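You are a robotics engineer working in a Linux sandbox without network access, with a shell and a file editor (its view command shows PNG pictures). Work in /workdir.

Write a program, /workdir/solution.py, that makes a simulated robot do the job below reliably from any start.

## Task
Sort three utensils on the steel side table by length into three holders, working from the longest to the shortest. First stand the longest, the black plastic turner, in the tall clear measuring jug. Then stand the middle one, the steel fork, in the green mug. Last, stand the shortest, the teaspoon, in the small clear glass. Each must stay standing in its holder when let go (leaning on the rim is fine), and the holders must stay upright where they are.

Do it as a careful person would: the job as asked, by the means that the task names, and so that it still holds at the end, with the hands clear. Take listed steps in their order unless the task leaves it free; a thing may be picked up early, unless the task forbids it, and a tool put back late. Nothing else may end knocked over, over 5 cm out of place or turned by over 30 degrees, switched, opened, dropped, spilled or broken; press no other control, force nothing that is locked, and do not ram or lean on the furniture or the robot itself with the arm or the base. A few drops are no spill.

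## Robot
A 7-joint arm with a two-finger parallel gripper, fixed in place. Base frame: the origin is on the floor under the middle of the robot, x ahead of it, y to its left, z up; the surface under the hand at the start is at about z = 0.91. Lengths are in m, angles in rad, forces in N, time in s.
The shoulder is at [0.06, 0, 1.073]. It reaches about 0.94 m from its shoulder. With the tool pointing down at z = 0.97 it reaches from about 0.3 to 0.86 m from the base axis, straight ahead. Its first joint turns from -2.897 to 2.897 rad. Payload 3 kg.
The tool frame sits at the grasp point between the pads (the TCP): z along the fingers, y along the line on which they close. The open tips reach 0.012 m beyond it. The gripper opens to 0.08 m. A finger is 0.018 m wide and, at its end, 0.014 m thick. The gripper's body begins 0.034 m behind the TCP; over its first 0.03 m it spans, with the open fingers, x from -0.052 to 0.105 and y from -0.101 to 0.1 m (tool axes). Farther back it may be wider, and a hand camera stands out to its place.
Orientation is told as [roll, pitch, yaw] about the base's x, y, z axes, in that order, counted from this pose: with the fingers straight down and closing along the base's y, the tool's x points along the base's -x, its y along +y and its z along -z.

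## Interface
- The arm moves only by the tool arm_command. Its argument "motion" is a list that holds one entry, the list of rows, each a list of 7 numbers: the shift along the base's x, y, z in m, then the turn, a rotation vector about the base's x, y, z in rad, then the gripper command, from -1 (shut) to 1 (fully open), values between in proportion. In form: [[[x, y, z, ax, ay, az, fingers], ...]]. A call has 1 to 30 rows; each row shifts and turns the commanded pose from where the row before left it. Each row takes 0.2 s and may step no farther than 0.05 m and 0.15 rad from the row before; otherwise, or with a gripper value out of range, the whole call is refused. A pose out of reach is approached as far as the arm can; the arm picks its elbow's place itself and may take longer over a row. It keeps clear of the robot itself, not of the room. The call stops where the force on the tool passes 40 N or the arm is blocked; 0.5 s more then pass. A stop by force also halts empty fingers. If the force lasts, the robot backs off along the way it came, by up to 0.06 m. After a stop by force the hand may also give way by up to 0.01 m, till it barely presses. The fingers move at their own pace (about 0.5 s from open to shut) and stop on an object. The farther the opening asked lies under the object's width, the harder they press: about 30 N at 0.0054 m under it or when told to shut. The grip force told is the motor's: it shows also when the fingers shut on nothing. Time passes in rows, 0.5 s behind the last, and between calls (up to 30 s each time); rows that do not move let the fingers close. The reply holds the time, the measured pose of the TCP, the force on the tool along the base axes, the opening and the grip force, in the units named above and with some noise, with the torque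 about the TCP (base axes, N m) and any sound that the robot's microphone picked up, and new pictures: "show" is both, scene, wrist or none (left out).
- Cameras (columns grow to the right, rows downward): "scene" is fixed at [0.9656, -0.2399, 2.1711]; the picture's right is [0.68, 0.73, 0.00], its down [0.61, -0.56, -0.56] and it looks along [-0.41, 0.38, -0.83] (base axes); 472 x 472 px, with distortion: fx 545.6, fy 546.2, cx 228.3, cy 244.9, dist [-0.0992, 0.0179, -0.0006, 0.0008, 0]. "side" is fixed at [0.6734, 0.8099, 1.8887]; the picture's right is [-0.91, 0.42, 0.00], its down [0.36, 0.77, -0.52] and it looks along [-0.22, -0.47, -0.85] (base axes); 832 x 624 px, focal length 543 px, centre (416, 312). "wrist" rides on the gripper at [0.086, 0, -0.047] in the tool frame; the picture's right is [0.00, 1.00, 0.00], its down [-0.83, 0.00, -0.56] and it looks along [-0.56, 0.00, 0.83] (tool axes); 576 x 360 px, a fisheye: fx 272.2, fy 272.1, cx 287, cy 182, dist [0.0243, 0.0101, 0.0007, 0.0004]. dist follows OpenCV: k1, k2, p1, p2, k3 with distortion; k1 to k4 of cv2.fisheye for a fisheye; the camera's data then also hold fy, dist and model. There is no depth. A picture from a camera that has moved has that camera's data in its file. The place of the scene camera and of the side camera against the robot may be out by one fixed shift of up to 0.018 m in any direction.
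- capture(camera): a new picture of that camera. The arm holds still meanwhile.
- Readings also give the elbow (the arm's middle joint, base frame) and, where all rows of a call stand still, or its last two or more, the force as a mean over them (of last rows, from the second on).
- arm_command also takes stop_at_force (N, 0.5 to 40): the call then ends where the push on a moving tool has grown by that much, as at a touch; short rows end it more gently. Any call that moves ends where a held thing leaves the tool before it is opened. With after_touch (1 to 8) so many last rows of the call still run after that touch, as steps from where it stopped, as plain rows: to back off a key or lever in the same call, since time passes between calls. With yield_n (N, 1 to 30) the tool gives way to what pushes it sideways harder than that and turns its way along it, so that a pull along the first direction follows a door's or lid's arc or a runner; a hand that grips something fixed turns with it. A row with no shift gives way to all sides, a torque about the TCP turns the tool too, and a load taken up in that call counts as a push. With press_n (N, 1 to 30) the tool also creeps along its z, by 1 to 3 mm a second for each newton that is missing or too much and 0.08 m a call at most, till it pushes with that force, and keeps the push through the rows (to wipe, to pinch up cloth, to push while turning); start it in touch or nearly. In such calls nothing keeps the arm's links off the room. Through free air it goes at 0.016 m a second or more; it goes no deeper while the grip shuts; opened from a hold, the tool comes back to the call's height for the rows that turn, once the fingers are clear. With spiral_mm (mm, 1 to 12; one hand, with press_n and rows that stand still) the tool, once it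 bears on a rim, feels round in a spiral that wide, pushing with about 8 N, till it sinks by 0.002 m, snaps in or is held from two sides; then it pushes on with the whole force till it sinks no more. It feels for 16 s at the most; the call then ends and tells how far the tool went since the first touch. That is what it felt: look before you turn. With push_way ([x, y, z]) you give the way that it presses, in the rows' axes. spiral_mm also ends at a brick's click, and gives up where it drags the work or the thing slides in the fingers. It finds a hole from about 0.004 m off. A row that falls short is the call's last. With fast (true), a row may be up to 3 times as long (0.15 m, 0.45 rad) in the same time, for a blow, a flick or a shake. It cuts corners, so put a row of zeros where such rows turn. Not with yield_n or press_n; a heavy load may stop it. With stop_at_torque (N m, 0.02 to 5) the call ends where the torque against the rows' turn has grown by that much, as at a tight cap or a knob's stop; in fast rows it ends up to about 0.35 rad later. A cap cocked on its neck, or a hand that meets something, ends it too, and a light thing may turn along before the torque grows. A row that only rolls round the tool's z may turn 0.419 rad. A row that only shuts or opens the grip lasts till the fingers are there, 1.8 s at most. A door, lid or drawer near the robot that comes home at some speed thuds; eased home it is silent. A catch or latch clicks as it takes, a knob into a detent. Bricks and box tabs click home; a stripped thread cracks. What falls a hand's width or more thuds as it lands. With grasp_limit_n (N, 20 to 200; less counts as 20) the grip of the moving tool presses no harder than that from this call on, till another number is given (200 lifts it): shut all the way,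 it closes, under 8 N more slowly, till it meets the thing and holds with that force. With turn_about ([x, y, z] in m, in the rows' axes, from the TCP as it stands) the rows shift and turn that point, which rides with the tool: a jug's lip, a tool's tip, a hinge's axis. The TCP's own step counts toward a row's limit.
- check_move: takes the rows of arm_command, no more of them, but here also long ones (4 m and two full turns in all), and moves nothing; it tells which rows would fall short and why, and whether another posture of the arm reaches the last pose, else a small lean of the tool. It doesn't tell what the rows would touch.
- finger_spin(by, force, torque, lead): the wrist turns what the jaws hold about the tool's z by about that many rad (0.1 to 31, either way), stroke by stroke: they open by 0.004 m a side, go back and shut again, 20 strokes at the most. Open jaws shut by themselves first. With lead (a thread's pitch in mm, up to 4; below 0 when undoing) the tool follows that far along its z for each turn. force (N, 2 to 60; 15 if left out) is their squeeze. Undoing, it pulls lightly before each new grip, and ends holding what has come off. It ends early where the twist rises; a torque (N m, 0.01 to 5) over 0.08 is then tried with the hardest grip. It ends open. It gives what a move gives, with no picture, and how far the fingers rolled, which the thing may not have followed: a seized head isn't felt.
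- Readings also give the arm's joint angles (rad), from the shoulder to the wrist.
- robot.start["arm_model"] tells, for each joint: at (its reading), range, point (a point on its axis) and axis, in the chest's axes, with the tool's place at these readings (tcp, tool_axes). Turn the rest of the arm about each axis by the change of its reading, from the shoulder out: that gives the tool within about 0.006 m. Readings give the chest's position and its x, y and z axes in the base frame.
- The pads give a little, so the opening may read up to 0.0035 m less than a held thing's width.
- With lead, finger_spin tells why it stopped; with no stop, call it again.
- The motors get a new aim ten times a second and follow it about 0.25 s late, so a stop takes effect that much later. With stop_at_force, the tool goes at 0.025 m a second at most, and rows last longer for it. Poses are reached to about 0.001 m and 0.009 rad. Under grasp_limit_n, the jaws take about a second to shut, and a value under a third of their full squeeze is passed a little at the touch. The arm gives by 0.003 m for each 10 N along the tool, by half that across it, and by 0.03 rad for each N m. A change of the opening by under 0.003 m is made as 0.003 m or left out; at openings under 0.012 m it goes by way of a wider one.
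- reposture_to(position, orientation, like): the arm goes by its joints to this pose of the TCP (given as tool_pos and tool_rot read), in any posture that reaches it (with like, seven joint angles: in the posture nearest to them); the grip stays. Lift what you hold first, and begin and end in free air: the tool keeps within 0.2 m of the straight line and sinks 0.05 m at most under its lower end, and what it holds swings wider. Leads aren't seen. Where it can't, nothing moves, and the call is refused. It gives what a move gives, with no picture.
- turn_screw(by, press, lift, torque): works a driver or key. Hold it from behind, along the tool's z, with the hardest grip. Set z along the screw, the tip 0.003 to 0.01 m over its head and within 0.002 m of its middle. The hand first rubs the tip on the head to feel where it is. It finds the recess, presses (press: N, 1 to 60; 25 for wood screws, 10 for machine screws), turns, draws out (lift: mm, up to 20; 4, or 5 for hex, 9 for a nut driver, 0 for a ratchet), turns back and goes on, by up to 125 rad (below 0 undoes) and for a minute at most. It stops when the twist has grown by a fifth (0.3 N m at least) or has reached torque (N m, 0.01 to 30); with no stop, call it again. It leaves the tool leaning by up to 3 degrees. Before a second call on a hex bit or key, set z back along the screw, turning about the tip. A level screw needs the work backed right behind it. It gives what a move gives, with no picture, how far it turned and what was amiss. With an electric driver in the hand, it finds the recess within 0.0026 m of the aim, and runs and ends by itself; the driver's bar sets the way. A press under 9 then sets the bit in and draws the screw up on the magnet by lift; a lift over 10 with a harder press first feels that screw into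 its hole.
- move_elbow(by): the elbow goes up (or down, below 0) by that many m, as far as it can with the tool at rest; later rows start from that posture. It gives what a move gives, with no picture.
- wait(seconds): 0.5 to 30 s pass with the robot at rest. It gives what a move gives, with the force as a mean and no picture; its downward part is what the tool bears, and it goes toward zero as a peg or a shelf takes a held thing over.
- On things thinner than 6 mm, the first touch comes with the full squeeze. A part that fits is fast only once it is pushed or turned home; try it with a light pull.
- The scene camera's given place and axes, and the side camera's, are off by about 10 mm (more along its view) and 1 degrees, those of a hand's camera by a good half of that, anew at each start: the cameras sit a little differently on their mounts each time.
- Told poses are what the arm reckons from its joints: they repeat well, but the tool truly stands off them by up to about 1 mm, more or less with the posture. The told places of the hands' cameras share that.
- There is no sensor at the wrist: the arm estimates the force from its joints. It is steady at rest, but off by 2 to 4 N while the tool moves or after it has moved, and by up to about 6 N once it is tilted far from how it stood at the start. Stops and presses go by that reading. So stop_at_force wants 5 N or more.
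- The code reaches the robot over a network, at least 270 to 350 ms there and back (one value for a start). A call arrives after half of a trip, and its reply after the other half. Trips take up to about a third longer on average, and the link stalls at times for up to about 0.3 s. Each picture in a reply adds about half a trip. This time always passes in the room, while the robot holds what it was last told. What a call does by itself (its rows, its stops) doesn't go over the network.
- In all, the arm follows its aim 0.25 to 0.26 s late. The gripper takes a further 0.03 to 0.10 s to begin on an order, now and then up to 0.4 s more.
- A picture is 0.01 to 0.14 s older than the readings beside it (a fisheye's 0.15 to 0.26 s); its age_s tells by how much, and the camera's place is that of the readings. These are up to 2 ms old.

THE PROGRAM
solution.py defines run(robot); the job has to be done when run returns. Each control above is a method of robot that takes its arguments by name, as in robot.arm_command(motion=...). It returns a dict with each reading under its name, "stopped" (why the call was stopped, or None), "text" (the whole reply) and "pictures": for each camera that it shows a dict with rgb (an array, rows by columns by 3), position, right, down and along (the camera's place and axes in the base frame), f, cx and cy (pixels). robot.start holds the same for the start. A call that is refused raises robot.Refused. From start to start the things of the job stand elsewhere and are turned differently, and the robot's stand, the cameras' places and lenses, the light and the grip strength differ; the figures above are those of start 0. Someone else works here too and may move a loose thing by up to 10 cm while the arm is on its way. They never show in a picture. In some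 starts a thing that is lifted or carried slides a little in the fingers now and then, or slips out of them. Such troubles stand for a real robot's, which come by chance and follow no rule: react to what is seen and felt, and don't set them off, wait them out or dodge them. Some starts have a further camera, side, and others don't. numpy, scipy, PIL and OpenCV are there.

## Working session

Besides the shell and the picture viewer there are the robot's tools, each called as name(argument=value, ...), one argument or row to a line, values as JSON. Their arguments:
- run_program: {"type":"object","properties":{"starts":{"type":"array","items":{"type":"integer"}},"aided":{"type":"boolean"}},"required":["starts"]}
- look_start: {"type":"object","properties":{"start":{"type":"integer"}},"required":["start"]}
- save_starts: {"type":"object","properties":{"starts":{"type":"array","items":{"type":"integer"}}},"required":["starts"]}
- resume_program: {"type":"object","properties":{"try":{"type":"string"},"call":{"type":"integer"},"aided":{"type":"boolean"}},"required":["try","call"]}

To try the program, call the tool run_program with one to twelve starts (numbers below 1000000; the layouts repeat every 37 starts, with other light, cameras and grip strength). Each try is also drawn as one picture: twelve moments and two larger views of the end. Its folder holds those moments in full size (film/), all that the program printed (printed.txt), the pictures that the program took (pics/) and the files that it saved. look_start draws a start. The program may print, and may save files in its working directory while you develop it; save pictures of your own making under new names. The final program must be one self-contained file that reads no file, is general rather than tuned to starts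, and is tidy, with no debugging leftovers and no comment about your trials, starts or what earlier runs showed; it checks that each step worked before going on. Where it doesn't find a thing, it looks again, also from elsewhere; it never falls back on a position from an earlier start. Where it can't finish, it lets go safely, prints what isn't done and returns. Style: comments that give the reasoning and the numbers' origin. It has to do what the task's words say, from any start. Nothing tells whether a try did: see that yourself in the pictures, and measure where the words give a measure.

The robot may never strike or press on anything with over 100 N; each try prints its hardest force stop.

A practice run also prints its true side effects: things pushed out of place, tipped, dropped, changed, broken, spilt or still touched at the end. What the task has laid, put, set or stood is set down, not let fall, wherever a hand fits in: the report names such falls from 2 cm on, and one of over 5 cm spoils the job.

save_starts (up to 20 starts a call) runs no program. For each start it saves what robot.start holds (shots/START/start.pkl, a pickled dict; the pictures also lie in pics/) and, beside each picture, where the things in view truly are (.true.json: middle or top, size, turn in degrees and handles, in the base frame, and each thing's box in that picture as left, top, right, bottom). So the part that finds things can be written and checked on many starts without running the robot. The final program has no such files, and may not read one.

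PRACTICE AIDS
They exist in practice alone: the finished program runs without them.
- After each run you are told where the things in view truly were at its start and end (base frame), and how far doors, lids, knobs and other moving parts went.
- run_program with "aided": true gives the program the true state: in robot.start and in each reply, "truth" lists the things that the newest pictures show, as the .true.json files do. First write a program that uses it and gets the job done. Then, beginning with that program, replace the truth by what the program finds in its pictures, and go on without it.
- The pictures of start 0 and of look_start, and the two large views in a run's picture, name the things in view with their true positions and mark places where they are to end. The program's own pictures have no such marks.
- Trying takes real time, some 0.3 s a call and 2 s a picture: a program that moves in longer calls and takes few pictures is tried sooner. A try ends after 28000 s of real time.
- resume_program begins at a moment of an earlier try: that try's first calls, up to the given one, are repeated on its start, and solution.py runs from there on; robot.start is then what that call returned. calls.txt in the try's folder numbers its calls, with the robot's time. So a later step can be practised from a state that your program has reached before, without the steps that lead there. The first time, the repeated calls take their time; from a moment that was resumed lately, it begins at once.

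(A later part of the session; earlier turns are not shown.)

```bash
cd /workdir; cat src/p6_job.py
```

```text
# ---------------------------------------------------------------- grips and stands

DIRECT_TILTS = np.array([35, 27, 18, 9, 0])  # at 35 degrees the hand's body is still 13 mm over the table

# Any grip will do to fetch a utensil, so the search widens till there is a good enough one:
# tilts, rolls, skews, rises, how many grips are tried, and the cost that is good enough.
FETCHES = (((0, 12, 24, 35), (0, 7), (0,), (0,), 60, 5.5),                         # in the open
           ((0, 12, 24, 35), (0, 7, 14, 20), (0, 25), (0,), 300, 5.5),             # beside a thing, or far out
           ((0, 12, 24, 35), (0, 10), (0,), (0.003, 0.006, 0.009), 120, np.inf),   # on top of a thing
           ((35, 42), (0, 10), (0, 25, 45, 60), (0,), 120, np.inf))                # at the very end of the reach


def either_way(angles):
    return np.union1d(angles, np.negative(angles))


def direct_cost(shape, along, tilt):
    """With the first hold and the greatest tilt, the hand stays highest as it stands the utensil."""
    return 0.05 * (35 - tilt) + 20 * (along - shape.holds[0])


def grips(shape, lying, along, tilt, roll=0, skew=0, flip=0, rise=0):
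    """Tool poses on a lying utensil, the openings to come down with, and a cost for each.

    `tilt` points the fingers toward the head, `roll` leans the hand to a side and `skew` turns
    it about the vertical, all in degrees.  Unflipped, the camera is on the head's side.  With
    `rise` the fingers stop that much higher, clear of a thing on which the utensil lies.
    """
    along, tilt, roll, skew, flip = np.broadcast_arrays(along, tilt, roll, skew, flip)
    tools = (pose(apply(lying, shape.point(along))) @ about("z", bearing(lying[:3, 0]) + skew * DEG)
             @ about("x", roll * DEG) @ about("y", -tilt * DEG) @ about("x", np.pi) @ about("z", np.pi * flip))
    # 7 mm to spare on each side; a wider opening would lift a rolled hand too far off the table.
    openings = 2 * np.interp(along, *shape.halves) + 0.014 + 0.018 * np.abs(np.tan(skew * DEG))
    corner = np.stack([np.full_like(openings, 0.009), openings / 2 + 0.012, np.full_like(openings, 0.012)], 1)
    # The tips' lowest corner stops 0.7 mm over the table, which is the arm's own precision.
    tools[:, 2, 3] = np.maximum(tools[:, 2, 3], TABLE + 0.0007 + (np.abs(tools[:, 2, :3]) * corner).sum(1)) + rise
    # The bite is the pad's area beyond the handle's line: from 40 mm2 on it holds well.
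    line = apply(np.linalg.inv(tools) @ lying, shape.point(along[:, None] + np.linspace(-0.02, 0.02, 41)))
    bite = 1e3 * (np.clip(0.012 - line[..., 2], 0, 0.012) * (np.abs(line[..., 0]) < 0.009)).sum(1)
    costs = np.where(bite < 8, np.inf, np.clip(40 / (bite + 1) - 1, 0, None))
    return tools, openings, costs + 0.08 * np.abs(roll) + 0.05 * np.abs(skew)


def shove_cost(shape, lying, along, skew, obstacles):
    """Skewed jaws swing the utensil into their line as they shut, and it shoves what is in its way."""
    pivots = apply(lying, shape.point(along))[:, None]
    arms = apply(lying, shape.edges[::3]) - pivots
    gap = np.min([gaps(pivots + apply(about("z", share * skew * DEG), arms), obstacles) for share in (0.3, 0.6, 1)], 0)
    shove = (norm(arms) * (gap < 0.004)).max(1) * np.abs(skew) * DEG
    return np.where(shove > 0.03, np.inf, 150 * shove)  # a last resort, and well under the 50 mm allowed


def lifts(tools, drawn_back=0):
    """Moves 80 mm off the table; drawn back along the fingers, they spare some reach."""
    ways = unit(UP - np.reshape(drawn_back, (-1, 1)) * tools[:, :3, 2])
    return pose(ways[:, None] * np.array([[0], [0.04], [0.08]])) @ tools[:, None]


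def trails(tools, far_end):
    """Moves to these poses, told backward, with a utensil whose far end may hang down at any angle.

    The hand starts with that end raised by 30 degrees and backs in at a slope of about 1 in 2.  So
    the end trails on the table without jamming, while the utensil swings level between the pads.
    """
    way, moves = tools[:, :3, :3] @ far_end * [1, 1, 0], []
    for ahead, up, lean in ((0, 0, 0), (0, 0.2, 0), (0, 0.5, 15), (0.6, 0.85, 22), (1.2, 1.2, 30)):
        moves.append(pose(turn=lean * DEG * unit(np.cross(way, UP))) @ tools)
        moves[-1][:, :3, 3] = tools[:, :3, 3] + ahead * way + up * norm(far_end) * UP
    return np.stack(moves, 1)


def standing_tool(shape, held, lean):
    """The tool as it stands the utensil in its holder at the origin, leaning away from the hand to x."""
    holder = PAIRS[shape]
    shaft = held[:3, :3] @ unit(shape.gripped(held) - shape.tip)
    across = unit(np.cross(shaft, UP))
    tool = np.eye(4)
    tool[:3, :3] = about("y", lean * DEG)[:3, :3] @ [np.cross(across, shaft), across, shaft]
    edges = apply(tool @ held, shape.edges)
    radii, heights = holder.inside
    edges += (heights[0] + shape.thickness / 2 - edges[:, 2].min()) * UP - edges[-1] * [1, 1, 0]
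    # It goes in straight down, so it is put where its edges have the most room at the end.
    inside = edges[edges[:, 2] < holder.top]
    shifts = combinations(np.linspace(-0.04, 0.02, 61), np.linspace(-0.05, 0.05, 101), [0]).T
    room = (np.interp(inside[:, 2], heights, radii) - norm((inside + shifts[:, None])[..., :2])).min(1)
    return pose(edges[-1] - apply(tool @ held, shape.edges)[-1] + shifts[room.argmax()]) @ tool


def level_shift(before, after):
    """The shift and the turn about the vertical that lead from one lying pose to the other."""
    turn = about("z", bearing(after[:3, 0]) - bearing(before[:3, 0]))
    return pose(after[:3, 3] * [1, 1, 0]) @ turn @ pose(before[:3, 3] * [-1, -1, 0])


# ---------------------------------------------------------------- the job

ALL_ROUND = np.arange(0, 360, 30)


class Job:
    def __init__(self, robot):
        self.body = Body(robot)
        self.eyes = Eyes(self.body)
        self.places = self.eyes.places
        self.in_hand, self.held = None, None  # a utensil, and its pose in the tool's frame
        self.dangling = False                 # whether it may have swung down from that pose
        self.lost, self.done = set(), set()   # things to be looked for; utensils seen standing
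        self.overview = []                    # the survey's pictures
        self.laid = []                        # utensils, once for each time that they were laid aside
        self.misses = []                      # grips that came to nothing, in the utensil's frame
        self.bumps = []                       # blocks where something was felt that the map lacks

    def obstacles(self, but=None):
        if not self.overview:
            return [(0, 0, 2, TABLE + 0.27)]  # till the table is surveyed, keep over its tallest thing
        # A holder that has left its place may be up to 0.1 m from it.
        return self.bumps + [(x, y, radius + 0.1 * (shape in self.lost and shape not in PAIRS), *rest)
                             for shape, place in self.places.items() if shape not in (but, self.in_hand)
                             for x, y, radius, *rest in shape.blocks(place)]

    def risk(self, points):
        """About 1 where a load that slips would land on another thing or near the table's edge."""
        over = gaps(points * [1, 1, 0], self.obstacles())
        return np.clip(1 - over / 0.05, 0, 1) + np.clip((0.14 - self.eyes.top.inland(points)) / 0.06, 0, 3)

    def plans(self, moves, costs, but=None, opening=0.03, load=NO_LOAD, most=60):
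        return plan_moves(self.body.arm, self.body.joints, moves, costs, self.obstacles(but), opening, load, most)

    def arrive(self, plan):
        self.body.travel(plan.tools[-1], plan.joints[-1], self.obstacles(), self.risk)

    def hold(self, shape=None, held=None, dangling=False):
        self.in_hand, self.held, self.dangling = shape, held, dangling
        self.body.load, self.body.load_width = NO_LOAD, 0
        if shape:
            self.body.load, self.body.load_width = (shape.swept if dangling else shape.balls)(held), self.body.width

    def flat_width(self):
        """The held utensil's width, edge to edge, at the fingers."""
        return 2 * np.interp(self.in_hand.gripped(self.held)[0], *self.in_hand.halves)

    def on_edge(self):
        """Whether the held utensil has rolled, so that the fingers have it by its faces."""
        return self.body.width < 0.6 * self.flat_width()

    # -------------------------------- looking

    def look(self, holders=PAIRS.values()):
        """A picture.  Every one is checked for a holder that has been moved, lest the arm run into it."""
        if self.in_hand:
            self.places[self.in_hand] = self.body.tool @ self.held
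        view = self.eyes.look()
        for holder in holders:
            if self.overview and holder not in self.lost and self.eyes.gone(holder, view):
                self.lost.add(holder)
                raise Trouble(f"the {holder.name} is not where it was")
        return view

    def look_at(self, target, distances, slopes, headings=ALL_ROUND, then=None):
        """Pictures of a place, one from the handiest of these viewpoints or none if none is in reach.

        Slopes count down from level and headings from the way out from the robot, in degrees.
        `then` is the tool's pose that is wanted next.
        """
        # A held utensil hides the picture's middle, so the place is then put beside it.
        distance, slope, turn, side = combinations(distances, slopes, headings, (-22, 22) if self.in_hand else (0,))
        # The camera looks along x with its picture upside down, and 10 degrees past the place,
        # which centres that in the part of the picture that the fingers leave free.
        cameras = (pose(target) @ about("z", bearing(target - self.body.arm.shoulder) + turn * DEG)
                   @ about("y", slope * DEG) @ pose(distance[:, None] * [-1, 0, 0])
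                   @ about("y", -10 * DEG) @ about("z", side * DEG) @ pose(turn=np.full(3, 2 * np.pi / 27 ** 0.5)))
        tools = cameras @ np.linalg.inv(self.eyes.mount)
        costs = 2 * norm(tools[:, :3, 3] - self.body.tool[:3, 3])
        if self.in_hand:
            costs += self.risk((tools @ self.held)[:, :3, 3])
        if then is not None:
            costs += 0.5 * norm(turn_between(tools, then))
        for plan in self.plans(tools[:, None], costs, opening=self.body.opening, load=self.body.load, most=30)[:8]:
            with contextlib.suppress(NoWay):
                self.arrive(plan)
                return [self.look()]
        debug('no view', np.round(target, 2), distances, headings)
        return []

    def sweep(self, bearings, radius=0.5):
        """Pictures of all that lies in front of the robot, beginning at the end nearest to the hand."""
        foot = self.body.arm.shoulder * [1, 1, 0] + TABLE * UP
        ways = sorted(np.multiply(bearings, DEG), reverse=bearing(self.body.tool[:3, 3] - foot) > 0)
        return [view for way in ways
                for view in self.look_at(foot + radius * heading(way), [0.5], [70, 78], [-15, 0, 15])]

    def look_across(self):
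        """Pictures of the holders and the dish from three more sides: they tell the mount's error from their places."""
        middle = np.mean([self.places[shape][:3, 3] for shape in (DISH, *PAIRS.values()) if shape in self.places], 0)
        left = np.cross(UP, unit((middle - self.body.arm.shoulder) * [1, 1, 0]))
        return [view for turn, shift in ((-75, 0.1), (75, -0.1), (180, 0))
                for view in self.look_at(middle + shift * left, [0.38], [68, 80, 92], [turn - 15, turn, turn + 15])]

    def survey(self):
        """Maps the table.  A second sweep, farther out and between the first one's stops, follows at need."""
        views, scenery = [self.eyes.first], (ROLL, TRAY, PAD)
        for bearings, radius in (((-70, -35, 0, 35, 70), 0.5), ((-55, -18, 18, 55, 90), 0.62)):
            views += self.sweep(bearings, radius)
            self.eyes.anchor(views)
            missing = [shape for shape in (MUG, DISH, JUG, GLASS, *scenery) if shape not in self.places]
            if self.eyes.find_all(missing, views):
                break
        for holder in PAIRS.values():
            if holder not in self.places:
                raise Trouble(f"the {holder.name} is nowhere to be seen")
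        views += self.look_across()
        self.eyes.calibrate(views, 0.005, 0.001, 0)
        for holder in PAIRS.values():
            self.eyes.turn_handle(holder, views)
        self.eyes.find_top(views)
        self.eyes.find_all(scenery, views)  # it gets no close look later, so all views are used for it
        self.overview, self.lost = views, set(PAIRS)

    def find(self, shape):
        """Looks for a thing on the table, and takes a match only once a close look has borne it out.

        It begins with the survey's pictures, or with new ones round the thing's last place; after
        two misses it sweeps over the whole table again.
        """
        everywhere = self.eyes.top.corners
        last, views, corners = self.places.get(shape), list(self.overview), everywhere
        if last is not None:
            views, corners = [], around(last, 0.25)
            for headings in ((-30, -15, 0, 15, 30), (-90, -60, 60, 90)):
                views += self.look_at(last[:3, 3] * [1, 1, 0] + TABLE * UP, [0.32, 0.4], [55, 68, 80, 92], headings)
        for attempt in range(5):
            if attempt == 2 or not views:
                views, corners = views + self.sweep((-35, 0, 35, 70), 0.6), everywhere
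            place, _ = self.eyes.search(shape, views, corners, count=8 * (attempt + 1))
            # Steel that is as grey as the table shows better from nearer by.
            distances = [0.17, 0.21] if attempt and shape in STEEL else [0.25, 0.3]
            views += (self.look_at(place[:3, 3], distances, [50, 65, 80], ALL_ROUND[attempt % 2::2])
                      or self.look_at(place[:3, 3], [0.25, 0.3], [30, 40]))  # for the far end of the reach
            # The close look corrects a thing that was taken end for end, or face down.
            self.places[shape], _ = self.eyes.search(shape, views, around(place))
            if self.eyes.confirm(shape, views[-1]):
                self.eyes.turn_handle(shape, views)
                if last is None and shape in STEEL:
                    self.eyes.tell_apart()
                return
            self.places.pop(shape)
            self.places.update({} if last is None else {shape: last})
        raise Trouble(f"the {shape.name} is nowhere to be seen")

    def seen_standing(self, shape):
        """Looks at the utensil's holder from two sides, and from two more if they do not show it there."""
        holder = PAIRS[shape]
        rim = self.places[holder][:3, 3] + holder.top * UP
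        views, headings = [], ALL_ROUND
        for _ in range(4):
            views += self.look_at(rim, [0.19, 0.26], [35, 50, 65], headings)
            if len(views) > 1 and self.eyes.stands(shape, views):
                return True
            taken = bearing(rim - (self.body.tool @ self.eyes.mount)[:3, 3]) - bearing(rim - self.body.arm.shoulder)
< truncated lines 262-263 >
...return False

    def seek(self, shape):
        """Finds out where a thing has ended up: a utensil may be in its holder or on the table."""
        if (shape in PAIRS and shape in self.places
                and norm((self.places[shape] - self.places[PAIRS[shape]])[:2, 3]) < 0.15 and self.seen_standing(shape)):
            self.done.add(shape)
        else:
            self.find(shape)
        self.lost.discard(shape)
        # What stood in a holder that was moved has to be seen in it again.
        for utensil in [utensil for utensil in self.done if PAIRS[utensil] is shape]:
            shift = (self.places[shape] - self.places[utensil])[:3, 3] * [1, 1, 0]
            self.places[utensil] = pose(shift) @ self.places[utensil]
            self.done.remove(utensil)
            self.lost.add(utensil)

    # -------------------------------- picking up and laying down

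    def plan_grips(self, shape, lying, *choices, extra=lambda *options: 0, most=60):
        *options, drawn_back = combinations(*choices, (0, 1))
        tools, openings, costs = grips(shape, lying, *options)
        for miss in self.misses:
            tried = lying @ miss
            costs += (norm(tools[:, :3, 3] - tried[:3, 3]) < 0.005) & (norm(turn_between(tools, tried)) < 0.15)
        plans = self.plans(lifts(tools, drawn_back), costs + extra(*options), shape, np.median(openings), most=most)
        return [(plan, openings[plan.index]) for plan in plans]

    def direct_grips(self, shape, lying):
        """The best grip from which the utensil can be stood, or None."""
        for plan, opening in self.plan_grips(shape, lying, shape.holds, DIRECT_TILTS,
                                             extra=lambda *options: direct_cost(shape, *options))[:8]:
            if self.plan_stand(shape, np.linalg.inv(plan.tools[0]) @ lying):
                return plan, opening
        return None

    def plan_pick(self, shape):
        lying = self.places[shape]
        direct = self.direct_grips(shape, lying)
        # Each time that it has been laid aside, a poorer direct grip will do, lest that go on for ever.
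        if direct and direct[0].cost < 3.5 + 0.5 * self.laid.count(shape):
            return direct

        def detour(along, tilt, _roll, skew, *_):
            # Laying it aside counts as much as a grip with hardly any room.
            return (3 + 0.005 * np.abs(tilt) + 10 * np.abs(along - shape.holds[0])
                    + shove_cost(shape, lying, along, skew, self.obstacles(shape)))

        options = [direct] if direct else []
        for *angles, rises, most, enough in FETCHES:
            options += self.plan_grips(shape, lying, shape.holds + shape.fetches, *map(either_way, angles),
                                       (0, 1), rises, extra=detour, most=most)[:1]
            options.sort(key=lambda option: option[0].cost)
            if options and options[0][0].cost < enough:
                return options[0]
        raise Trouble(f"no grip reaches the {shape.name}")

    def pick(self, shape):
        planned = self.places[shape]
        plan, opening = self.plan_pick(shape)
        debug('pick', shape.name, plan.index, round(plan.cost, 2), np.round((np.linalg.inv(planned) @ plan.tools[0])[:3, 2:].T, 3).tolist())
        self.misses.append(np.linalg.inv(planned) @ plan.tools[0])
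        self.body.grip(opening)
        self.arrive(plan)
        # Look from 80 mm and again from 25 mm up, since the utensil may be moved as the hand comes.
        for share in (0.3, 0):
            if not self.eyes.follow(shape, self.look()):
                raise Trouble(f"the {shape.name} is not where it was")
            grip, _, above = level_shift(planned, self.places[shape]) @ plan.tools
            if apart(shape, planned, self.places[shape]) > 0.012:
                return  # the plan's clearances no longer hold, so a new one is due
            if share:
                self.body.go(pose(share * (above - grip)[:3, 3]) @ grip)
        self.body.feel(grip)
        debug('down', self.body.stopped, np.round(1e3 * (self.body.tool[:3, 3] - grip[:3, 3]), 1))
        if self.body.tool[2, 3] > grip[2, 3] + 0.004:
            raise Trouble(f"the fingers met something over the {shape.name}")
        self.body.grip(0)
        debug('shut', self.body.width)
        if not self.body.gripping():
            raise Trouble(f"the fingers shut beside the {shape.name}")
        self.misses.clear()
        # The pads centre the handle between them and turn it their way.
        held = np.linalg.inv(self.body.tool) @ self.places[shape]
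        way = held[:3, 0]
        held = pose(turn=np.cross(way, unit(way * [1, 0, 1]))) @ held
        self.hold(shape, pose(apply(held, shape.gripped(held)[None])[0] * [0, -1, 0]) @ held)
        # Should it slip, it lands up to 50 mm aside; so from near the table's edge it is lifted inland.
        inland = pose(self.eyes.top.way_in(self.places[shape][:3, 3], 0.13)) @ above
        debug('inland', np.round(inland[:3, 3] - above[:3, 3], 3), self.body.can_slide(inland, self.obstacles()))
        self.body.go(inland if self.body.can_slide(inland, self.obstacles()) else above)

    def lay_aside(self):
        """Lays the utensil on a free spot of the table where a direct grip reaches it."""
        shape = self.in_hand
        rest = shape.at_rest(face_down=self.held[2, 2] > 0)
        radius, angle, turn = combinations(np.arange(0.36, 0.75, 0.04), np.arange(-90, 91, 5) * DEG,
                                           np.arange(-100, 101, 20) * DEG)
        middles = self.body.arm.shoulder * [1, 1, 0] + radius[:, None] * heading(angle)
        spots = pose(middles) @ about("z", angle + turn) @ rest
        # The spot keeps 80 mm from the table's edge, against a slip, and a finger's room from other things.
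        spots = spots[self.eyes.top.inland(apply(spots, shape.corners)).min(1) > 0.08]
        spots = spots[gaps(apply(spots, shape.edges[::3]), self.obstacles()).min(1) > 0.02]
        lays = spots @ np.linalg.inv(self.held)
        lays = trails(lays, shape.far_end(self.held)) if self.dangling else lifts(lays)
        costs = (2 * norm(spots[:, :3, 3] - self.body.tool[:3, 3]) + 0.5 * self.risk(spots[:, :3, 3])
                 + 0.2 * norm(turn_between(self.body.tool, lays[:, 0])) + self.body.arm.overreach(lays).max(1))
        costs += np.where(hand_clearance(lays[:, 0], self.obstacles(), 0.03, NO_LOAD) > 0.012, 0, np.inf)
        options = combinations(shape.holds, DIRECT_TILTS)
        tools, _, grip_costs = grips(shape, rest, *options)
        regrip = np.linalg.inv(rest) @ tools[np.argmin(grip_costs + direct_cost(shape, *options))]
        regrips = self.plans(lifts(spots @ regrip), costs, most=120)
        plans = regrips and self.plans(lays[[plan.index for plan in regrips]],
                                       np.array([plan.cost for plan in regrips]), load=self.body.load)
        if not plans:
            raise Trouble(f"there is no free spot for the {shape.name}")
        down, *way_down, _ = plans[0].tools
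        debug('lay', len(spots), len(regrips), round(plans[0].cost, 2))
        self.arrive(plans[0])
        try:
            for tool in reversed(way_down):
                self.body.go(tool, stop_at_force=15)  # enough to swing it between the pads
            self.body.feel(down)
            debug('laid', self.body.stopped, np.round(1e3 * (self.body.tool[:3, 3] - down[:3, 3]), 1))
            if not self.body.gripping():
                raise Trouble(f"the {shape.name} slipped out of the fingers")
            # Flat, it touches down within a few mm of the plan; askew, up to half its head's width sooner.
            askew = self.dangling or self.on_edge()
            if self.body.tool[2, 3] > down[2, 3] + 0.01 + askew * shape.half.max():
                raise Trouble(f"the {shape.name} met something over the table")
        except Trouble:
            if self.body.stopped and self.body.gripping():
                self.bumps += shape.blocks(self.body.tool @ self.held)
            raise
        if askew:
            self.lost.add(shape)  # it may tip over to either side
        spot = down @ self.held
        self.let_go()
        self.places[shape] = spot
        self.laid.append(shape)
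        self.body.go(pose(0.08 * UP) @ down)

    def let_go(self):
        """Opens by 8 mm a side, which frees the handle and keeps the fingers off things nearby."""
        width = self.body.width
        if self.in_hand:
            self.places[self.in_hand], width = self.body.tool @ self.held, max(width, self.flat_width())
        self.hold()
        self.body.grip(min(width + 0.016, 0.08))

    # -------------------------------- standing

    def plan_stand(self, shape, held):
        """The hand may come from any side; it starts with the head 20 mm over the rim."""
        holder = PAIRS[shape]
        if held[0, 0] < 0.5 or np.linalg.inv(held)[0, 3] > shape.holds[-1] + 0.012:
            return None
        sides = np.arange(0, 360, 15) * DEG
        rises = np.outer([0, 0.5, 1], (holder.top - holder.inside[1, 0] + 0.02) * UP)
        for lean in shape.leans:
            tools = about("z", sides) @ standing_tool(shape, held, lean)
            moves = pose(self.places[holder][:3, 3] + rises) @ tools[:, None]
            plans = self.plans(moves, np.zeros(len(sides)), shape)
            if plans and plans[0].cost < 4:
                break
        return plans[0] if plans else None

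    def check_hold(self, view):
        """Measures how the utensil now sits in the fingers, and tells how far it has slid."""
        shape, before = self.in_hand, self.held
        self.hold(shape, self.eyes.in_hand(shape, before, view))
        self.places[shape] = view.tool @ self.held
        return apart(shape, before, self.held)

    def stand(self, plan):
        shape, holder = self.in_hand, PAIRS[self.in_hand]
        # From over the holder the camera does not see it, so it is checked on the way there.
        for view in self.look_at(self.places[holder][:3, 3] + holder.top / 2 * UP, [0.22, 0.29], [40, 55],
                                 np.arange(0, 360, 20), then=plan.tools[-1]):
            self.check_hold(view)
            if not self.eyes.follow(holder, view):
                raise Trouble(f"the {holder.name} is not where it was")
        for _ in range(3):
            plan = self.plan_stand(shape, self.held)
            if not plan:
                return
            debug('stand', shape.name, plan.index, round(plan.cost, 2))
            self.arrive(plan)
            if self.check_hold(self.look()) < 0.004:
                break
        down, halfway, above = plan.tools
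        try:
            # The last aim is 1 mm too deep; a harder push would swing the utensil in the fingers.
            for goal, short in ((halfway, 0.005), (pose(-0.001 * UP) @ down, 0.015)):
                self.body.feel(goal)
                debug('in', self.body.stopped, np.round(1e3 * (self.body.tool[:3, 3] - goal[:3, 3]), 1), self.body.width)
                if not self.body.gripping():
                    raise Trouble(f"the {shape.name} slipped out of the fingers")
                if self.body.tool[2, 3] > goal[2, 3] + short:
                    raise Trouble(f"the {shape.name} met something over the {holder.name}'s floor")
                self.look([holder])  # from so close, it hides the others
        except Trouble:
            if self.body.gripping():
                self.body.slide(above)
            raise
        self.let_go()
        self.lost.add(shape)
        # Up and back along the fingers is away from the handle, which leans the other way.
        self.body.go(pose(0.07 * unit(UP - down[:3, 2])) @ self.body.tool)

    # -------------------------------- the steps in turn

    def step(self):
        """Does the next thing that is due for the longest utensil that does not stand yet."""
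        shape = self.in_hand or self.next_utensil()
        if not self.overview:
            self.survey()
        elif self.dangling:
            self.lay_aside()
        elif self.lost:
            self.seek(next(thing for thing in (*PAIRS.values(), *PAIRS) if thing in self.lost))
        elif not self.in_hand:
            self.pick(shape)
        elif shape is self.next_utensil() and not self.on_edge() and (plan := self.plan_stand(shape, self.held)):
            self.stand(plan)
        else:
            self.lay_aside()

    def next_utensil(self):
        return next((shape for shape in PAIRS if shape not in self.done), None)

    def rise(self, height):
        """Goes straight up till the TCP is that high over the table."""
        self.body.slide(pose(max(0, TABLE + height - self.body.tool[2, 3]) * UP) @ self.body.tool)

    def back_off(self, trouble):
        """After trouble: gets clear, and doubts the place of the thing that was next to be reached."""
        shape = self.in_hand or self.next_utensil()
        if not self.body.gripping():
            self.let_go()
            self.lost.add(shape)
        elif self.dangling or isinstance(trouble, Askew):
            self.hold(shape, self.held, dangling=True)
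            self.rise(JUG.top + 1.2 * norm(shape.far_end(self.held)))  # it may hang into the tallest holder
        else:
            self.lost.add(PAIRS[shape])
        if self.body.room(self.body.joints[None], self.obstacles())[0] < 0.04:
            self.body.slide(pose(0.05 * unit(UP - self.body.tool[:3, 2])) @ self.body.tool)

    def sort(self):
        """Steps on till all three are seen standing, or till more tries seem useless."""
        troubles = 0
        for _ in range(90):  # with every utensil laid aside once, the job is 19 steps; a mishap adds about 4
            try:
                self.step()
            except Trouble as trouble:
                print(f"Trouble: {trouble}.")
                troubles += 1
                self.back_off(trouble)
            if not self.next_utensil() or troubles == 16:
                return

    def withdraw(self):
        """Puts down what is still held, and lifts the hand clear of everything."""
        try:
            if self.body.gripping():
                self.lost.clear()
                self.lay_aside()
        except Trouble:
            # With no free spot, it is set down on whatever lies under it.
            self.body.feel(pose((TABLE - self.body.tool[2, 3]) * UP) @ self.body.tool)
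            self.let_go()
        self.rise(0.3)


def run(robot):
    job = Job(robot)
    try:
        job.sort()
    except Exception as error:  # whatever went wrong, the hand must still let go and get clear
        print(f"Stopped by {error!r}")
    job.withdraw()
    for shape, holder in PAIRS.items():
        print(f"The {shape.name} stands in the {holder.name}." if shape in job.done
              else f"Not done: the {shape.name} was not seen standing in the {holder.name}.")
```

```bash
cd /workdir; cat src/p4_view.py; cat dev/u9.py; cat dev/u1.py; cat dev/inhand.py; cat dev/res223.py
```

```text
# ---------------------------------------------------------------- pictures

CELL = 0.004  # of the grids on which things are searched for: under the thinnest handle's width


def edge_field(rgb):
    """Each pixel's edge as a complex number: about 1 long on a clear edge, at twice its normal's angle.

    Doubling the angle makes bright-on-dark and dark-on-bright the same, as steel and glass need,
    and lets the edges of a speckled floor cancel.
    """
    logs = np.log(rgb.astype(np.float32) + 20)
    grey = logs.mean(2)
    # Colour is grainier than brightness, so it is smoothed more and counts for less.
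    layers = (cv2.GaussianBlur(grey, (0, 0), 0.7), 0.7 * cv2.GaussianBlur(logs[..., 1] - grey, (0, 0), 1.2))
    slopes = [(cv2.Sobel(layer, -1, 1, 0) + 1j * cv2.Sobel(layer, -1, 0, 1)) / 8 for layer in layers]
    power = sum(np.abs(slope) ** 2 for slope in slopes)
    # An edge must stand out from the grain and the shading around it; among edges, all count alike.
    usual = cv2.medianBlur(np.uint8(np.clip(np.sqrt(power) * 4000, 0, 255)), 21) / np.float32(4000)
    return sum(slope ** 2 for slope in slopes) / (cv2.dilate(power, np.ones((3, 3))) + (2 * usual + 0.003) ** 2)


def glint_field(rgb, size):
    """From 0 to 1, how far each pixel is from the median of so many around it.

    Polished steel mirrors the room and so stands out all over, while the table, its shading and
    even its straight edge all follow their median.
    """
    grey = np.uint8(rgb.mean(2))
    median = cv2.medianBlur(grey, int(np.clip(size, 15, 151)) | 1)
    departure = np.abs(np.log((cv2.GaussianBlur(np.float32(grey), (0, 0), 0.6) + 20) / (np.float32(median) + 20)))
    return departure / (departure + 0.06)  # 6 % is well over the cameras' grain


def layers(values):
    """Complex numbers as the pairs of real ones that OpenCV works on."""
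    return np.ascontiguousarray(values, np.complex64)[..., None].view(np.float32)


def sample(image, pixels):
    """The values of a real or complex image at pixels x + iy, and 0 outside it."""
    where = layers(pixels.reshape(-1, pixels.shape[-1]))
    if np.iscomplexobj(image):
        return cv2.remap(layers(image), where, None, cv2.INTER_LINEAR).view(np.complex64).reshape(pixels.shape)
    return cv2.remap(image, where, None, cv2.INTER_LINEAR).reshape(pixels.shape)


class View:
    """A picture from the hand's camera; pixels are complex numbers x + iy."""

    def __init__(self, picture, tool, width, correction):
        self.told = np.eye(4)
        self.told[:3] = np.column_stack([picture[key] for key in ("right", "down", "along", "position")])
        self.tool, self.width = tool, width
        self.focus, self.centre = (picture["f"], picture["fy"]), complex(picture["cx"], picture["cy"])
        self.lens = picture["dist"]
        self.rgb = picture['rgb']
        self.field = edge_field(picture["rgb"])
        self.glints = glint_field(picture["rgb"], 0.04 * self.focus[0] / (self.told[2, 3] - TABLE))
        self.correct(correction)

    def correct(self, correction):
        """Takes the camera's true place on its mount, and blanks the fingers and the lens's dark rim."""
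        self.camera, self.blurred = self.told @ correction, {}
        self.free = np.zeros(self.field.shape, np.float32)
        cv2.circle(self.free, (round(self.centre.real), round(self.centre.imag)), round(1.1 * self.focus[0]), 1, -1)
        self.free[[0, 1, -2, -1]] = self.free[:, [0, 1, -2, -1]] = 0
        for side in (-1, 1):
            # The pad and the finger behind it, by their ends: from y to y off the pad's face, at z.
            for part in (((-0.001, 0.015, 0.011), (-0.001, 0.017, -0.009)),
                         ((0.006, 0.017, -0.007), (0.015, 0.035, -0.04))):
                self.blank(apply(self.tool, np.array([(x, side * (self.width / 2 + y), z) for *ys, z in part
                                                      for y in ys for x in (-0.011, 0.011)])))

    def blank(self, points):
        """Blanks the convex body between these points, as far as it is in front of the lens."""
        pixels = self.project(points[unit(points - self.camera[:3, 3]) @ self.camera[:3, 2] > 0.2])
        if len(pixels):
            hull = cv2.convexHull(np.int32(np.round(layers(pixels))))
            cv2.fillConvexPoly(self.free, hull, 0)
            cv2.polylines(self.free, [hull], True, 0, thickness=5)  # an edge is about that many pixels wide

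    def without(self, places, border=None):
        """The same picture with these things blanked, and all beyond a border if one is given."""
        view = copy.copy(self)
        view.free, view.blurred = self.free.copy(), {}
        if border is not None:
            ring = [np.int32(np.round(layers(self.project(border))))]
            view.free *= cv2.polylines(cv2.fillPoly(np.zeros_like(self.free), ring, 1), ring, True, 0, thickness=5)
        for shape, place in places.items():
            for solid in shape.solids:
                view.blank(apply(place, solid))
        return view

    def project(self, points, camera=None):
        camera = self.camera if camera is None else camera
        x, y, z = camera[:3, :3].T @ (points.reshape(-1, 3) - camera[:3, 3]).T
        aside = np.sqrt(x * x + y * y) + 1e-9
        angle = np.arctan2(aside, z)
        square = np.minimum(angle * angle, 2)  # the lens's polynomial holds only within the picture
        k1, k2, k3, k4 = self.lens
        scale = angle / aside * (1 + square * (k1 + square * (k2 + square * (k3 + square * k4))))
        return (self.centre + self.focus[0] * scale * x + 1j * (self.focus[1] * scale * y)).reshape(points.shape[:-1])

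    def edges(self, blur):
        """The edge field, spread by about that many pixels."""
        blur = 2.0 ** np.round(np.log2(np.clip(blur, 0.5, 16)))
        if blur not in self.blurred:
            spread = cv2.GaussianBlur(layers(self.field * self.free), (0, 0), blur)
            self.blurred[blur] = spread.view(np.complex64)[..., 0]
        # A thin edge fades as it is spread; this restores its height.
        return self.blurred[blur], np.hypot(1, blur / 0.8)

    def pixels_per_metre(self, point):
        return self.focus[0] / norm(point - self.camera[:3, 3])

    def outline(self, shape, place):
        return shape.outline(eye=(np.linalg.inv(place) @ self.camera)[:3, 3])

    def trace(self, shape, places):
        """An outline's strokes in the picture: their middles, unit normals and lengths in view."""
        ends = self.project(apply(places, self.outline(shape, places[0]).reshape(-1, 3)))
        middles, spans = (ends[:, ::2] + ends[:, 1::2]) / 2, ends[:, 1::2] - ends[:, ::2] + 1e-9
        lengths = np.abs(spans)
        return middles, 1j * spans / lengths, lengths * sample(self.free, middles)

    def overlap(self, shape, places, slack):
        """For each place, the length of outline that lies on edges, give or take `slack` metres."""
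        middles, normals, lengths = self.trace(shape, places)
        field, gain = self.edges(slack * self.pixels_per_metre(places[0, :3, 3]))
        return gain * (lengths * (sample(field, middles) / normals ** 2).real).sum(1), lengths.sum(1)

    def snap(self, shape, place, slack=0.0008):
        """The nearest edge to each stroke: its pixel, normal, strength and the stroke's length in view."""
        middles, normals, lengths = (values[0] for values in self.trace(shape, place[None]))
        reach = max(1.0, slack * self.pixels_per_metre(place[:3, 3]))
        pixels = middles[:, None] + normals[:, None] * np.linspace(-reach, reach, 9)
        strengths = (sample(self.field, pixels) / normals[:, None] ** 2).real
        return pixels[np.arange(len(pixels)), strengths.argmax(1)], normals, strengths.max(1), lengths

    def spread_out(self, grid):
        """A level grid's pixels, their steps along its x and y, and how well each cell is seen."""
        pixels = np.complex64(self.project(grid))
        along_y, along_x = np.gradient(pixels)
        # Far parts count for less, by the pixels that they have for each cell.
        fineness = np.minimum(np.minimum(abs(along_x), abs(along_y)), 5)
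        return pixels, along_x, along_y, sample(self.free, pixels) * fineness

    def edges_on(self, grid):
        pixels, along_x, along_y, seen = self.spread_out(grid)
        field, gain = self.edges(0.4 * CELL * self.focus[0] / (self.camera[2, 3] - TABLE))
        normals = np.sqrt(sample(field, pixels))
        turned = (normals * along_x.conj()).real + 1j * (normals * along_y.conj()).real
        return seen * float(gain) * (abs(normals) * turned / (abs(turned) + 1e-9)) ** 2, seen

    def glints_on(self, grid):
        pixels, _, _, seen = self.spread_out(grid)
        return seen ** 2 * sample(self.glints, pixels), seen ** 2


def agreement(shape, place, views):
    """The share of the outline in view that lies on an edge, and that outline's length in pixels."""
    strengths, lengths = np.hstack([np.array(view.snap(shape, place)[2:]) for view in views])
    return (strengths * lengths).sum() / (lengths.sum() + 20), lengths.sum()


def fit(shape, guess, spread, views, frame=None, rounds=9):
    """The pose near a guess whose outline lies best on the edges of these views.

    `spread` is the guess's doubt in shift and turn along the axes of `frame`.  Each round draws
    poses, keeps the best tenth and draws the next ones like those, on ever sharper edges.
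    """
    views = [view for view in views if view.trace(shape, guess[None])[2].sum() > 20]
    if not views:
        return guess
    frame = pose(guess[:3, 3]) if frame is None else frame
    local, spread = np.linalg.inv(frame) @ guess, np.array(spread)
    draws = np.random.default_rng(0).standard_normal((rounds, 50 * np.count_nonzero(spread), 6)) * (spread > 0)
    draws[:, 0] = 0
    mean, scatter = np.zeros(6), np.eye(6)
    for draw in draws:
        steps = mean + draw @ scatter.T
        places = frame @ pose((steps * spread)[:, :3], (steps * spread)[:, 3:]) @ local
        slack = max(0.0004, 0.3 * norm(apply(places, shape.corners).std(0)).mean())
        on_edges, in_view = np.sum([view.overlap(shape, places, slack) for view in views], 0)
        scores = on_edges / (in_view.mean() + 20) - 0.004 * (steps ** 2).sum(1)
        best = steps[np.argsort(-scores)[:len(steps) // 10]]
        # Some of the old scatter is kept, so that the search does not freeze too early.
        scatter = np.linalg.cholesky(0.85 * np.cov(best.T) + 0.15 * scatter @ scatter.T + 1e-12 * np.eye(6))
        mean = best.mean(0)
    return frame @ pose((mean * spread)[:3], (mean * spread)[3:]) @ local


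def correlate(spectrum, points, weights):
    """For each cell of a field, the weighted sum of its values at these points round the cell."""
    stencil = np.zeros(spectrum.shape, np.complex64)
    np.add.at(stencil, tuple(np.round(points[..., 1::-1].reshape(-1, 2) / CELL).astype(int).T), weights.ravel())
    return fft.ifft2(spectrum * fft.fft2(stencil).conj()).real


def edge_scores(shape, views, grid, slack):
    """How well the outline matches at each turn and cell; the views may disagree by `slack` metres."""
    scores, weights, size = 0, 0, 2 * round(slack / CELL) + 1
    for group in [[view] for view in views] if slack else [views]:
        part = np.zeros((len(shape.turns), *grid.shape[:2]), np.float32)
        for lines in shape.levels:
            lines = apply(shape.rests[0], lines)
            field, seen = np.sum([view.edges_on(grid + lines[..., 2].mean() * UP) for view in group], 0)
            spectrum, weights = fft.fft2(field), weights + seen.real
            for score, turn in zip(part, shape.turns):
                starts, ends = apply(about("z", turn), lines).swapaxes(0, 1)
                spans = (ends - starts) @ [1, 1j, 0]
                score += correlate(spectrum, np.linspace(starts, ends, 15)[1::2], np.tile(-spans ** 2 / abs(spans), 7))
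        scores += np.array([cv2.blur(cv2.dilate(score, np.ones((size, size))), (size, size)) for score in part])
    # Halfway between a sum and a mean over the views: a match gains by being seen often.
    return scores / np.sqrt(cv2.blur(weights / weights.max(), (15, 15)) + 0.2)


def glint_level(glints, seen, unseen=0.25):
    """The mean over the views, as a logarithm: steel on a calm top then beats clutter among clutter."""
    return np.log((glints + 0.4 * unseen) / (seen + 0.4) + 0.05)


def glint_scores(shape, views, grid):
    """How much more it glints on the utensil than beside it, at each turn and cell."""
    glints, seen = np.sum([view.glints_on(grid + (TABLE + 0.008) * UP) for view in views], 0)
    # What is hidden is taken to be like the 20 mm around it, lest the gap itself look like steel.
    near_glints, near_seen = (cv2.GaussianBlur(part / (seen + 0.4), (0, 0), 0.02 / CELL) for part in (glints, seen))
    spectrum = fft.fft2(glint_level(glints, seen, (near_glints + 0.0025) / (near_seen + 0.01)))
    return np.array([correlate(spectrum, apply(about("z", turn), shape.patch_points), shape.patch_weights.mean(0))
                     for turn in shape.turns])


def grid_between(low, high):
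    x, y = np.meshgrid(*(start + CELL * np.arange(fft.next_fast_len(round((end - start) / CELL)))
                         for start, end in zip(low, high)))
    return np.dstack([x, y, np.zeros_like(x)])


class Top:
    """The table's top: the rectangle round a point on it whose sides lie best on straight edges."""

    size = np.array([0.68, 1.15])  # measured in the pictures

    def __init__(self, inside, views, corners):
        grid = grid_between(*corners) + TABLE * UP
        field, seen = np.sum([view.edges_on(grid) for view in views], 0)
        clear = abs(field) > 0.1 * (abs(seen) + 1)
        points, edges = grid[clear] - inside, field[clear] / (seen[clear] + 1)

        def strip(angle, width):
            """Every edge votes for the strips that it may bound; gives the best one's votes and middle."""
            along = points @ heading(angle)
            near = np.abs(along) < width
            votes = np.bincount(np.int32(along[near] % width / CELL), (edges[near] * np.exp(-2j * angle)).real, 1)
            return votes.max(), CELL * (votes.argmax() + 0.5) - width / 2

        angles = np.arange(0, 180, 0.25) * DEG  # a quarter degree is about a cell in a metre
        votes, middles = np.array([(strip(angle, self.size[0]), strip(angle + np.pi / 2, self.size[1]))
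                                   for angle in angles]).T
        best = votes.sum(0).argmax()
        self.place = pose(inside, angles[best] * UP) @ pose((*middles[:, best], 0))
        # The border runs 6 mm inside, which is about what the sides are good to.
        ends = apply(self.place, np.array([(*(self.size / 2 - 0.006) * signs, 0) for signs in ROUND_THE_CORNERS]))
        self.border = np.vstack([np.linspace(ends[k - 1], ends[k], 40) for k in range(4)])
        self.corners = ends[:, :2].min(0), ends[:, :2].max(0)

    def inland(self, points):
        """How far points lie inside the nearest edge."""
        return (self.size / 2 - np.abs(apply(np.linalg.inv(self.place), points)[..., :2])).min(-1)

    def way_in(self, point, margin):
        """The shortest level shift that brings a point so far inside all edges."""
        local, half = (point - self.place[:3, 3]) @ self.place[:3, :2], self.size / 2 - margin
        return self.place[:3, :2] @ (np.clip(local, -half, half) - local)


def candidates(shape, views, corners, count, top=None, slack=0):
    """The best few spots for a thing between two corners, from a search over all cells and turns."""
    grid = grid_between(*corners)
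    scores = edge_scores(shape, views, grid, slack)
    if shape in STEEL:
        # Its edges are faint and its glints fade on a bright top, but little else has both.
        scores = np.clip(scores, 0, None) ** 0.4 * glint_scores(shape, views, grid)
    if top:
        scores[:, top.inland(grid) < 0] = -np.inf  # the room beyond the table is full of likely outlines
    spots = []
    for _ in range(count):
        turn, row, column = np.unravel_index(scores.argmax(), scores.shape)
        spots.append(pose(grid[row, column], shape.turns[turn] * UP))
        # The next one must lie 24 mm off, or be turned by 30 degrees.
        alike = np.cos(np.subtract(shape.turns, shape.turns[turn])) > np.cos(30 * DEG)
        scores[alike, max(row - 6, 0):row + 7, max(column - 6, 0):column + 7] = -np.inf
    return spots


def contrast(shape, place, views):
    """For each of a utensil's parts, how much more it glints on that part than beside it."""
    glints = seen = 0
    for view in views:
        pixels = view.project(apply(place, shape.patch_points))
        part = sample(view.free, pixels) * (view.pixels_per_metre(place[:3, 3]) * CELL) ** 2
        glints, seen = glints + part * sample(view.glints, pixels), seen + part
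    return shape.patch_weights @ glint_level(glints, seen)


def calibrate(places, views, correction, doubt):
    """The camera's correction and the things' places that together fit the edges of all views best.

    With `doubt` each view first finds the things by itself, within about that many metres.
    """
    marks = []
    for (k, (shape, place)), view in itertools.product(enumerate(places.items()), views):
        if doubt and agreement(shape, place, [view])[1] > 60:
            place = fit(shape, place, (doubt, doubt, doubt / 2, 0, 0, 0), [view])
        share, length = agreement(shape, place, [view])
        if share > 0.35 and length > 60:
            pixels, normals, strengths, lengths = view.snap(shape, place)
            # An edge is placed to about half a pixel, however long its stroke.
            weights = (strengths > 0.3) * np.clip(lengths, 0, 4) ** 0.5 / 0.5
            marks.append((k, view, apply(places[shape], view.outline(shape, place).mean(1)), pixels, weights / normals))
    stated = np.repeat([0.007, 0.6 * DEG], 3)  # the mount's error, from the robot's description

    def misses(unknowns):
        mount, shifts = pose(unknowns[:3], unknowns[3:6]), np.pad(unknowns[6:].reshape(-1, 2), ((0, 0), (0, 1)))
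        return np.hstack([unknowns[:6] / stated, unknowns[6:] / 0.05] + [
            ((view.project(points + shifts[k], view.told @ mount) - pixels) * across).real
            for k, view, points, pixels, across in marks])

    start = np.hstack([correction[:3, 3], turn_between(np.eye(4), correction), np.zeros(2 * len(places))])
    best = least_squares(misses, start, loss="soft_l1", f_scale=2, x_scale=0.01).x
    debug('calib', len(marks), np.round(best[:6] * [1e3, 1e3, 1e3, 57.3, 57.3, 57.3], 1), np.round(np.abs(misses(best)).mean(), 2))
    return pose(best[:3], best[3:6]), {shape: pose((*shift, 0)) @ place
                                       for (shape, place), shift in zip(places.items(), best[6:].reshape(-1, 2))}
from u1 import *
run='039_start256'; N=nums(run); V=[view(run,n) for n in N[:6]]; E=eyes()
E.anchor(V); E.find_all((JUG,GLASS,ROLL,TRAY,PAD),V); V+=[view(run,n,corr=E.correction) for n in N[6:9]]; E.calibrate(V,.005,.001,0); E.find_top(V)
C=E.correction; W=lambda n,w:view(run,n,w,C)
vs=[W(n,.041) for n in (117,119,122)]
E.places[TURNER],_=E.search(TURNER,vs,around(pose((.7,.23,.91))))
for n in (125,127): print(E.follow(TURNER,W(n,.0386)))
tool=W(127,.04).tool.copy(); tool[:3,3]=[0.7292,0.1509,1.0077-.08]; tool[:3,:3]=(Rotation.from_euler('xyz',[-0.003,0.609,-1.201]).as_matrix()@HAND_DOWN[:3,:3])
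held=np.linalg.inv(tool)@E.places[TURNER]; way=held[:3,0]; held=pose(turn=np.cross(way,unit(way*[1,0,1])))@held
held=pose(apply(held,TURNER.gripped(held)[None])[0]*[0,-1,0])@held; held0=held
pickle.dump(dict(places={s.name:p for s,p in E.places.items()},corr=C,held=held0),open('st256.pkl','wb'))
def tell(h,h0=held0,sh=TURNER):
    pads=pose(sh.gripped(h0)); d=np.linalg.inv(h0@pads)@h@pads
    return 'shift',(1e3*d[:3,3]).round(1),'roll/swing/yaw',(Rotation.from_matrix(d[:3,:3]).as_euler('xyz')/DEG).round(1)
ims=[]
for n in (136,147,153):
    v=W(n,.0248); before=v.tool@held; pads=before@pose(TURNER.gripped(held))
    new=E.in_hand(TURNER,held,v); print(n,'nominal %.2f'%agreement(TURNER,v.tool@held0,[v])[0],'->',*tell(new),'%.2f'%agreement(TURNER,v.tool@new,[v])[0])
    ims.append(draw(v,{TURNER:v.tool@new}))
    b0=v.tool@held0; p0=b0@pose(TURNER.gripped(held0)); res=[]
    for sw in (-16,-8,0,8,16,26):
        for ro in (-30,0,30):
            p=fit(TURNER,p0@about('y',sw*DEG)@about('x',ro*DEG)@np.linalg.inv(p0)@b0,(0.005,0.001,0.002,0.25,0.05,0.01),[v],p0,rounds=12)
            res.append((agreement(TURNER,p,[v])[0],sw,ro,p))
    res.sort(key=lambda r:-r[0])
    for a,sw,ro,p in res[:6]: print('    %.2f'%a,sw,ro,*tell(np.linalg.inv(v.tool)@p))
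    ims.append(draw(v,{TURNER:res[0][3]})); held=new
Image.fromarray(np.vstack([np.hstack(ims[0::2]),np.hstack(ims[1::2])])).save('a.png')
from cur import *
import json
from PIL import Image
def load(run,n):
    b=f'/workdir/runs/{run}/pics/{n:03d}_wrist'
    p=json.load(open(b+'.json')); p['rgb']=np.array(Image.open(b+'.png').convert('RGB')); return p
def cam(p):
    T=np.eye(4); T[:3]=np.column_stack([p[k] for k in ("right","down","along","position")]); return T
MOUNT=np.eye(4); MOUNT[:3]=np.column_stack([[0,1,0],[-0.829,0,-0.559],[-0.559,0,0.829],[0.086,0,-0.047]])
def view(run,n,width=.08,corr=np.eye(4)):
    p=load(run,n); v=View(p,cam(p)@np.linalg.inv(MOUNT),width,corr); v.rgb=p['rgb']; return v
def nums(run): return sorted(int(f.split('/')[-1][:3]) for f in glob.glob(f'/workdir/runs/{run}/pics/*_wrist.png'))
def eyes():
    E=Eyes.__new__(Eyes); E.places={}; E.correction=np.eye(4); E.spurned=[]; E.close_ups={}; E.top=None
    s=np.array([.06,0]); E.reach=s-(0.3,1),s+1.05; return E
def draw(v,places):
    im=v.rgb.copy()
    for sh,p in places.items():
        m,n,l=v.trace(sh,p[None])
        for q in m[0]:
            if abs(q)<2000: cv2.circle(im,(int(q.real),int(q.imag)),1,(0,255,255) if sh in (TRAY,PAD) else (255,0,0),-1)
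    return im
if __name__=='__main__':
    run='033_start238'; N=nums(run); E=eyes(); V=[view(run,n) for n in N[:6]]
    E.anchor(V)
    for shape in (MUG, DISH, JUG, GLASS, ROLL, TRAY, PAD):
        if shape not in E.places:
            place,share=E.search(shape,V,E.reach); print(shape.name,place[:3,3],bearing(place[:3,0])/DEG,share,likeness(shape,place,E.views_for(shape,V)))
            if share>2*CHANCE: E.places[shape]=place
    V+=[view(run,n,corr=E.correction) for n in N[6:9]]
    E.calibrate(V,.005,.001,0); E.find_top(V)
    for s,p in E.places.items(): print(s.name,p[:3,3],bearing(p[:3,0])/DEG)
    print(E.top.place)
    ims=[draw(v,E.places) for v in V]
    Image.fromarray(np.vstack([np.hstack(ims[k:k+3]) for k in (0,3,6)])).save('a.png')
import sys
from geo import *
from xlib import rot_of
for run in sys.argv[1:]:
    L=loadlog(run); print(run); s=''; ref=None; first={}
    for i,(n,k,o) in enumerate(L):
        if o.get('tool_pos') is not None: last=o
        held=False
        for t in o.get('truth') or []:
            c=np.array(t['centre'])
            if t['name'] in ('measuring jug','tea mug','small glass','white dish','kitchen roll','greasing pad'):
                if np.linalg.norm(first.setdefault(t['name'],c)-c)>.004: print('MOVED',i,t['name'],c-first[t['name']]); first[t['name']]=c
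            if t['name'] in ('fork','teaspoon','black turner') and last['finger_force']>10 and last['grip_width']>.001 and np.linalg.norm(c-last['tool_pos'])<.11:
                v=(c-last['tool_pos'])@rot_of(last['tool_rot'])*1e3
                if ref is None: s+=f"\n  {t['name']} {i}:{v.round(0)}"; ref=v
                elif np.linalg.norm(v-ref)>1.8: s+=f" {i}:{v.round(0)}"; ref=v
        if last['finger_force']<10 or last['grip_width']<.001: ref=None
    print(s)

def _run(robot):
    d=pickle.load(open('/workdir/dev/st223.pkl','rb'))
    SH={x.name:x for x in (JUG,MUG,GLASS,DISH,PAD,ROLL,TRAY,TURNER,FORK,SPOON)}
    robot.start=dict(robot.start,pictures=robot.capture(camera='wrist')['pictures'])
    job=Job(robot); job.places.update({SH[k]:p for k,p in d['places'].items()}); job.eyes.correction=d['corr']
    job.overview=[View(p,t,w,d['corr']) for p,t,w in d['views']]; job.eyes.find_top(job.overview)
    job.body.opening=0; job.hold(TURNER,d['held']); job.body.load_width=0.025
    try: job.body.check(job.body.tool)
    except Trouble as t: print('Trouble:',t); job.back_off(t)
    job.sort(); job.withdraw(); print([x.name for x in job.done])
```

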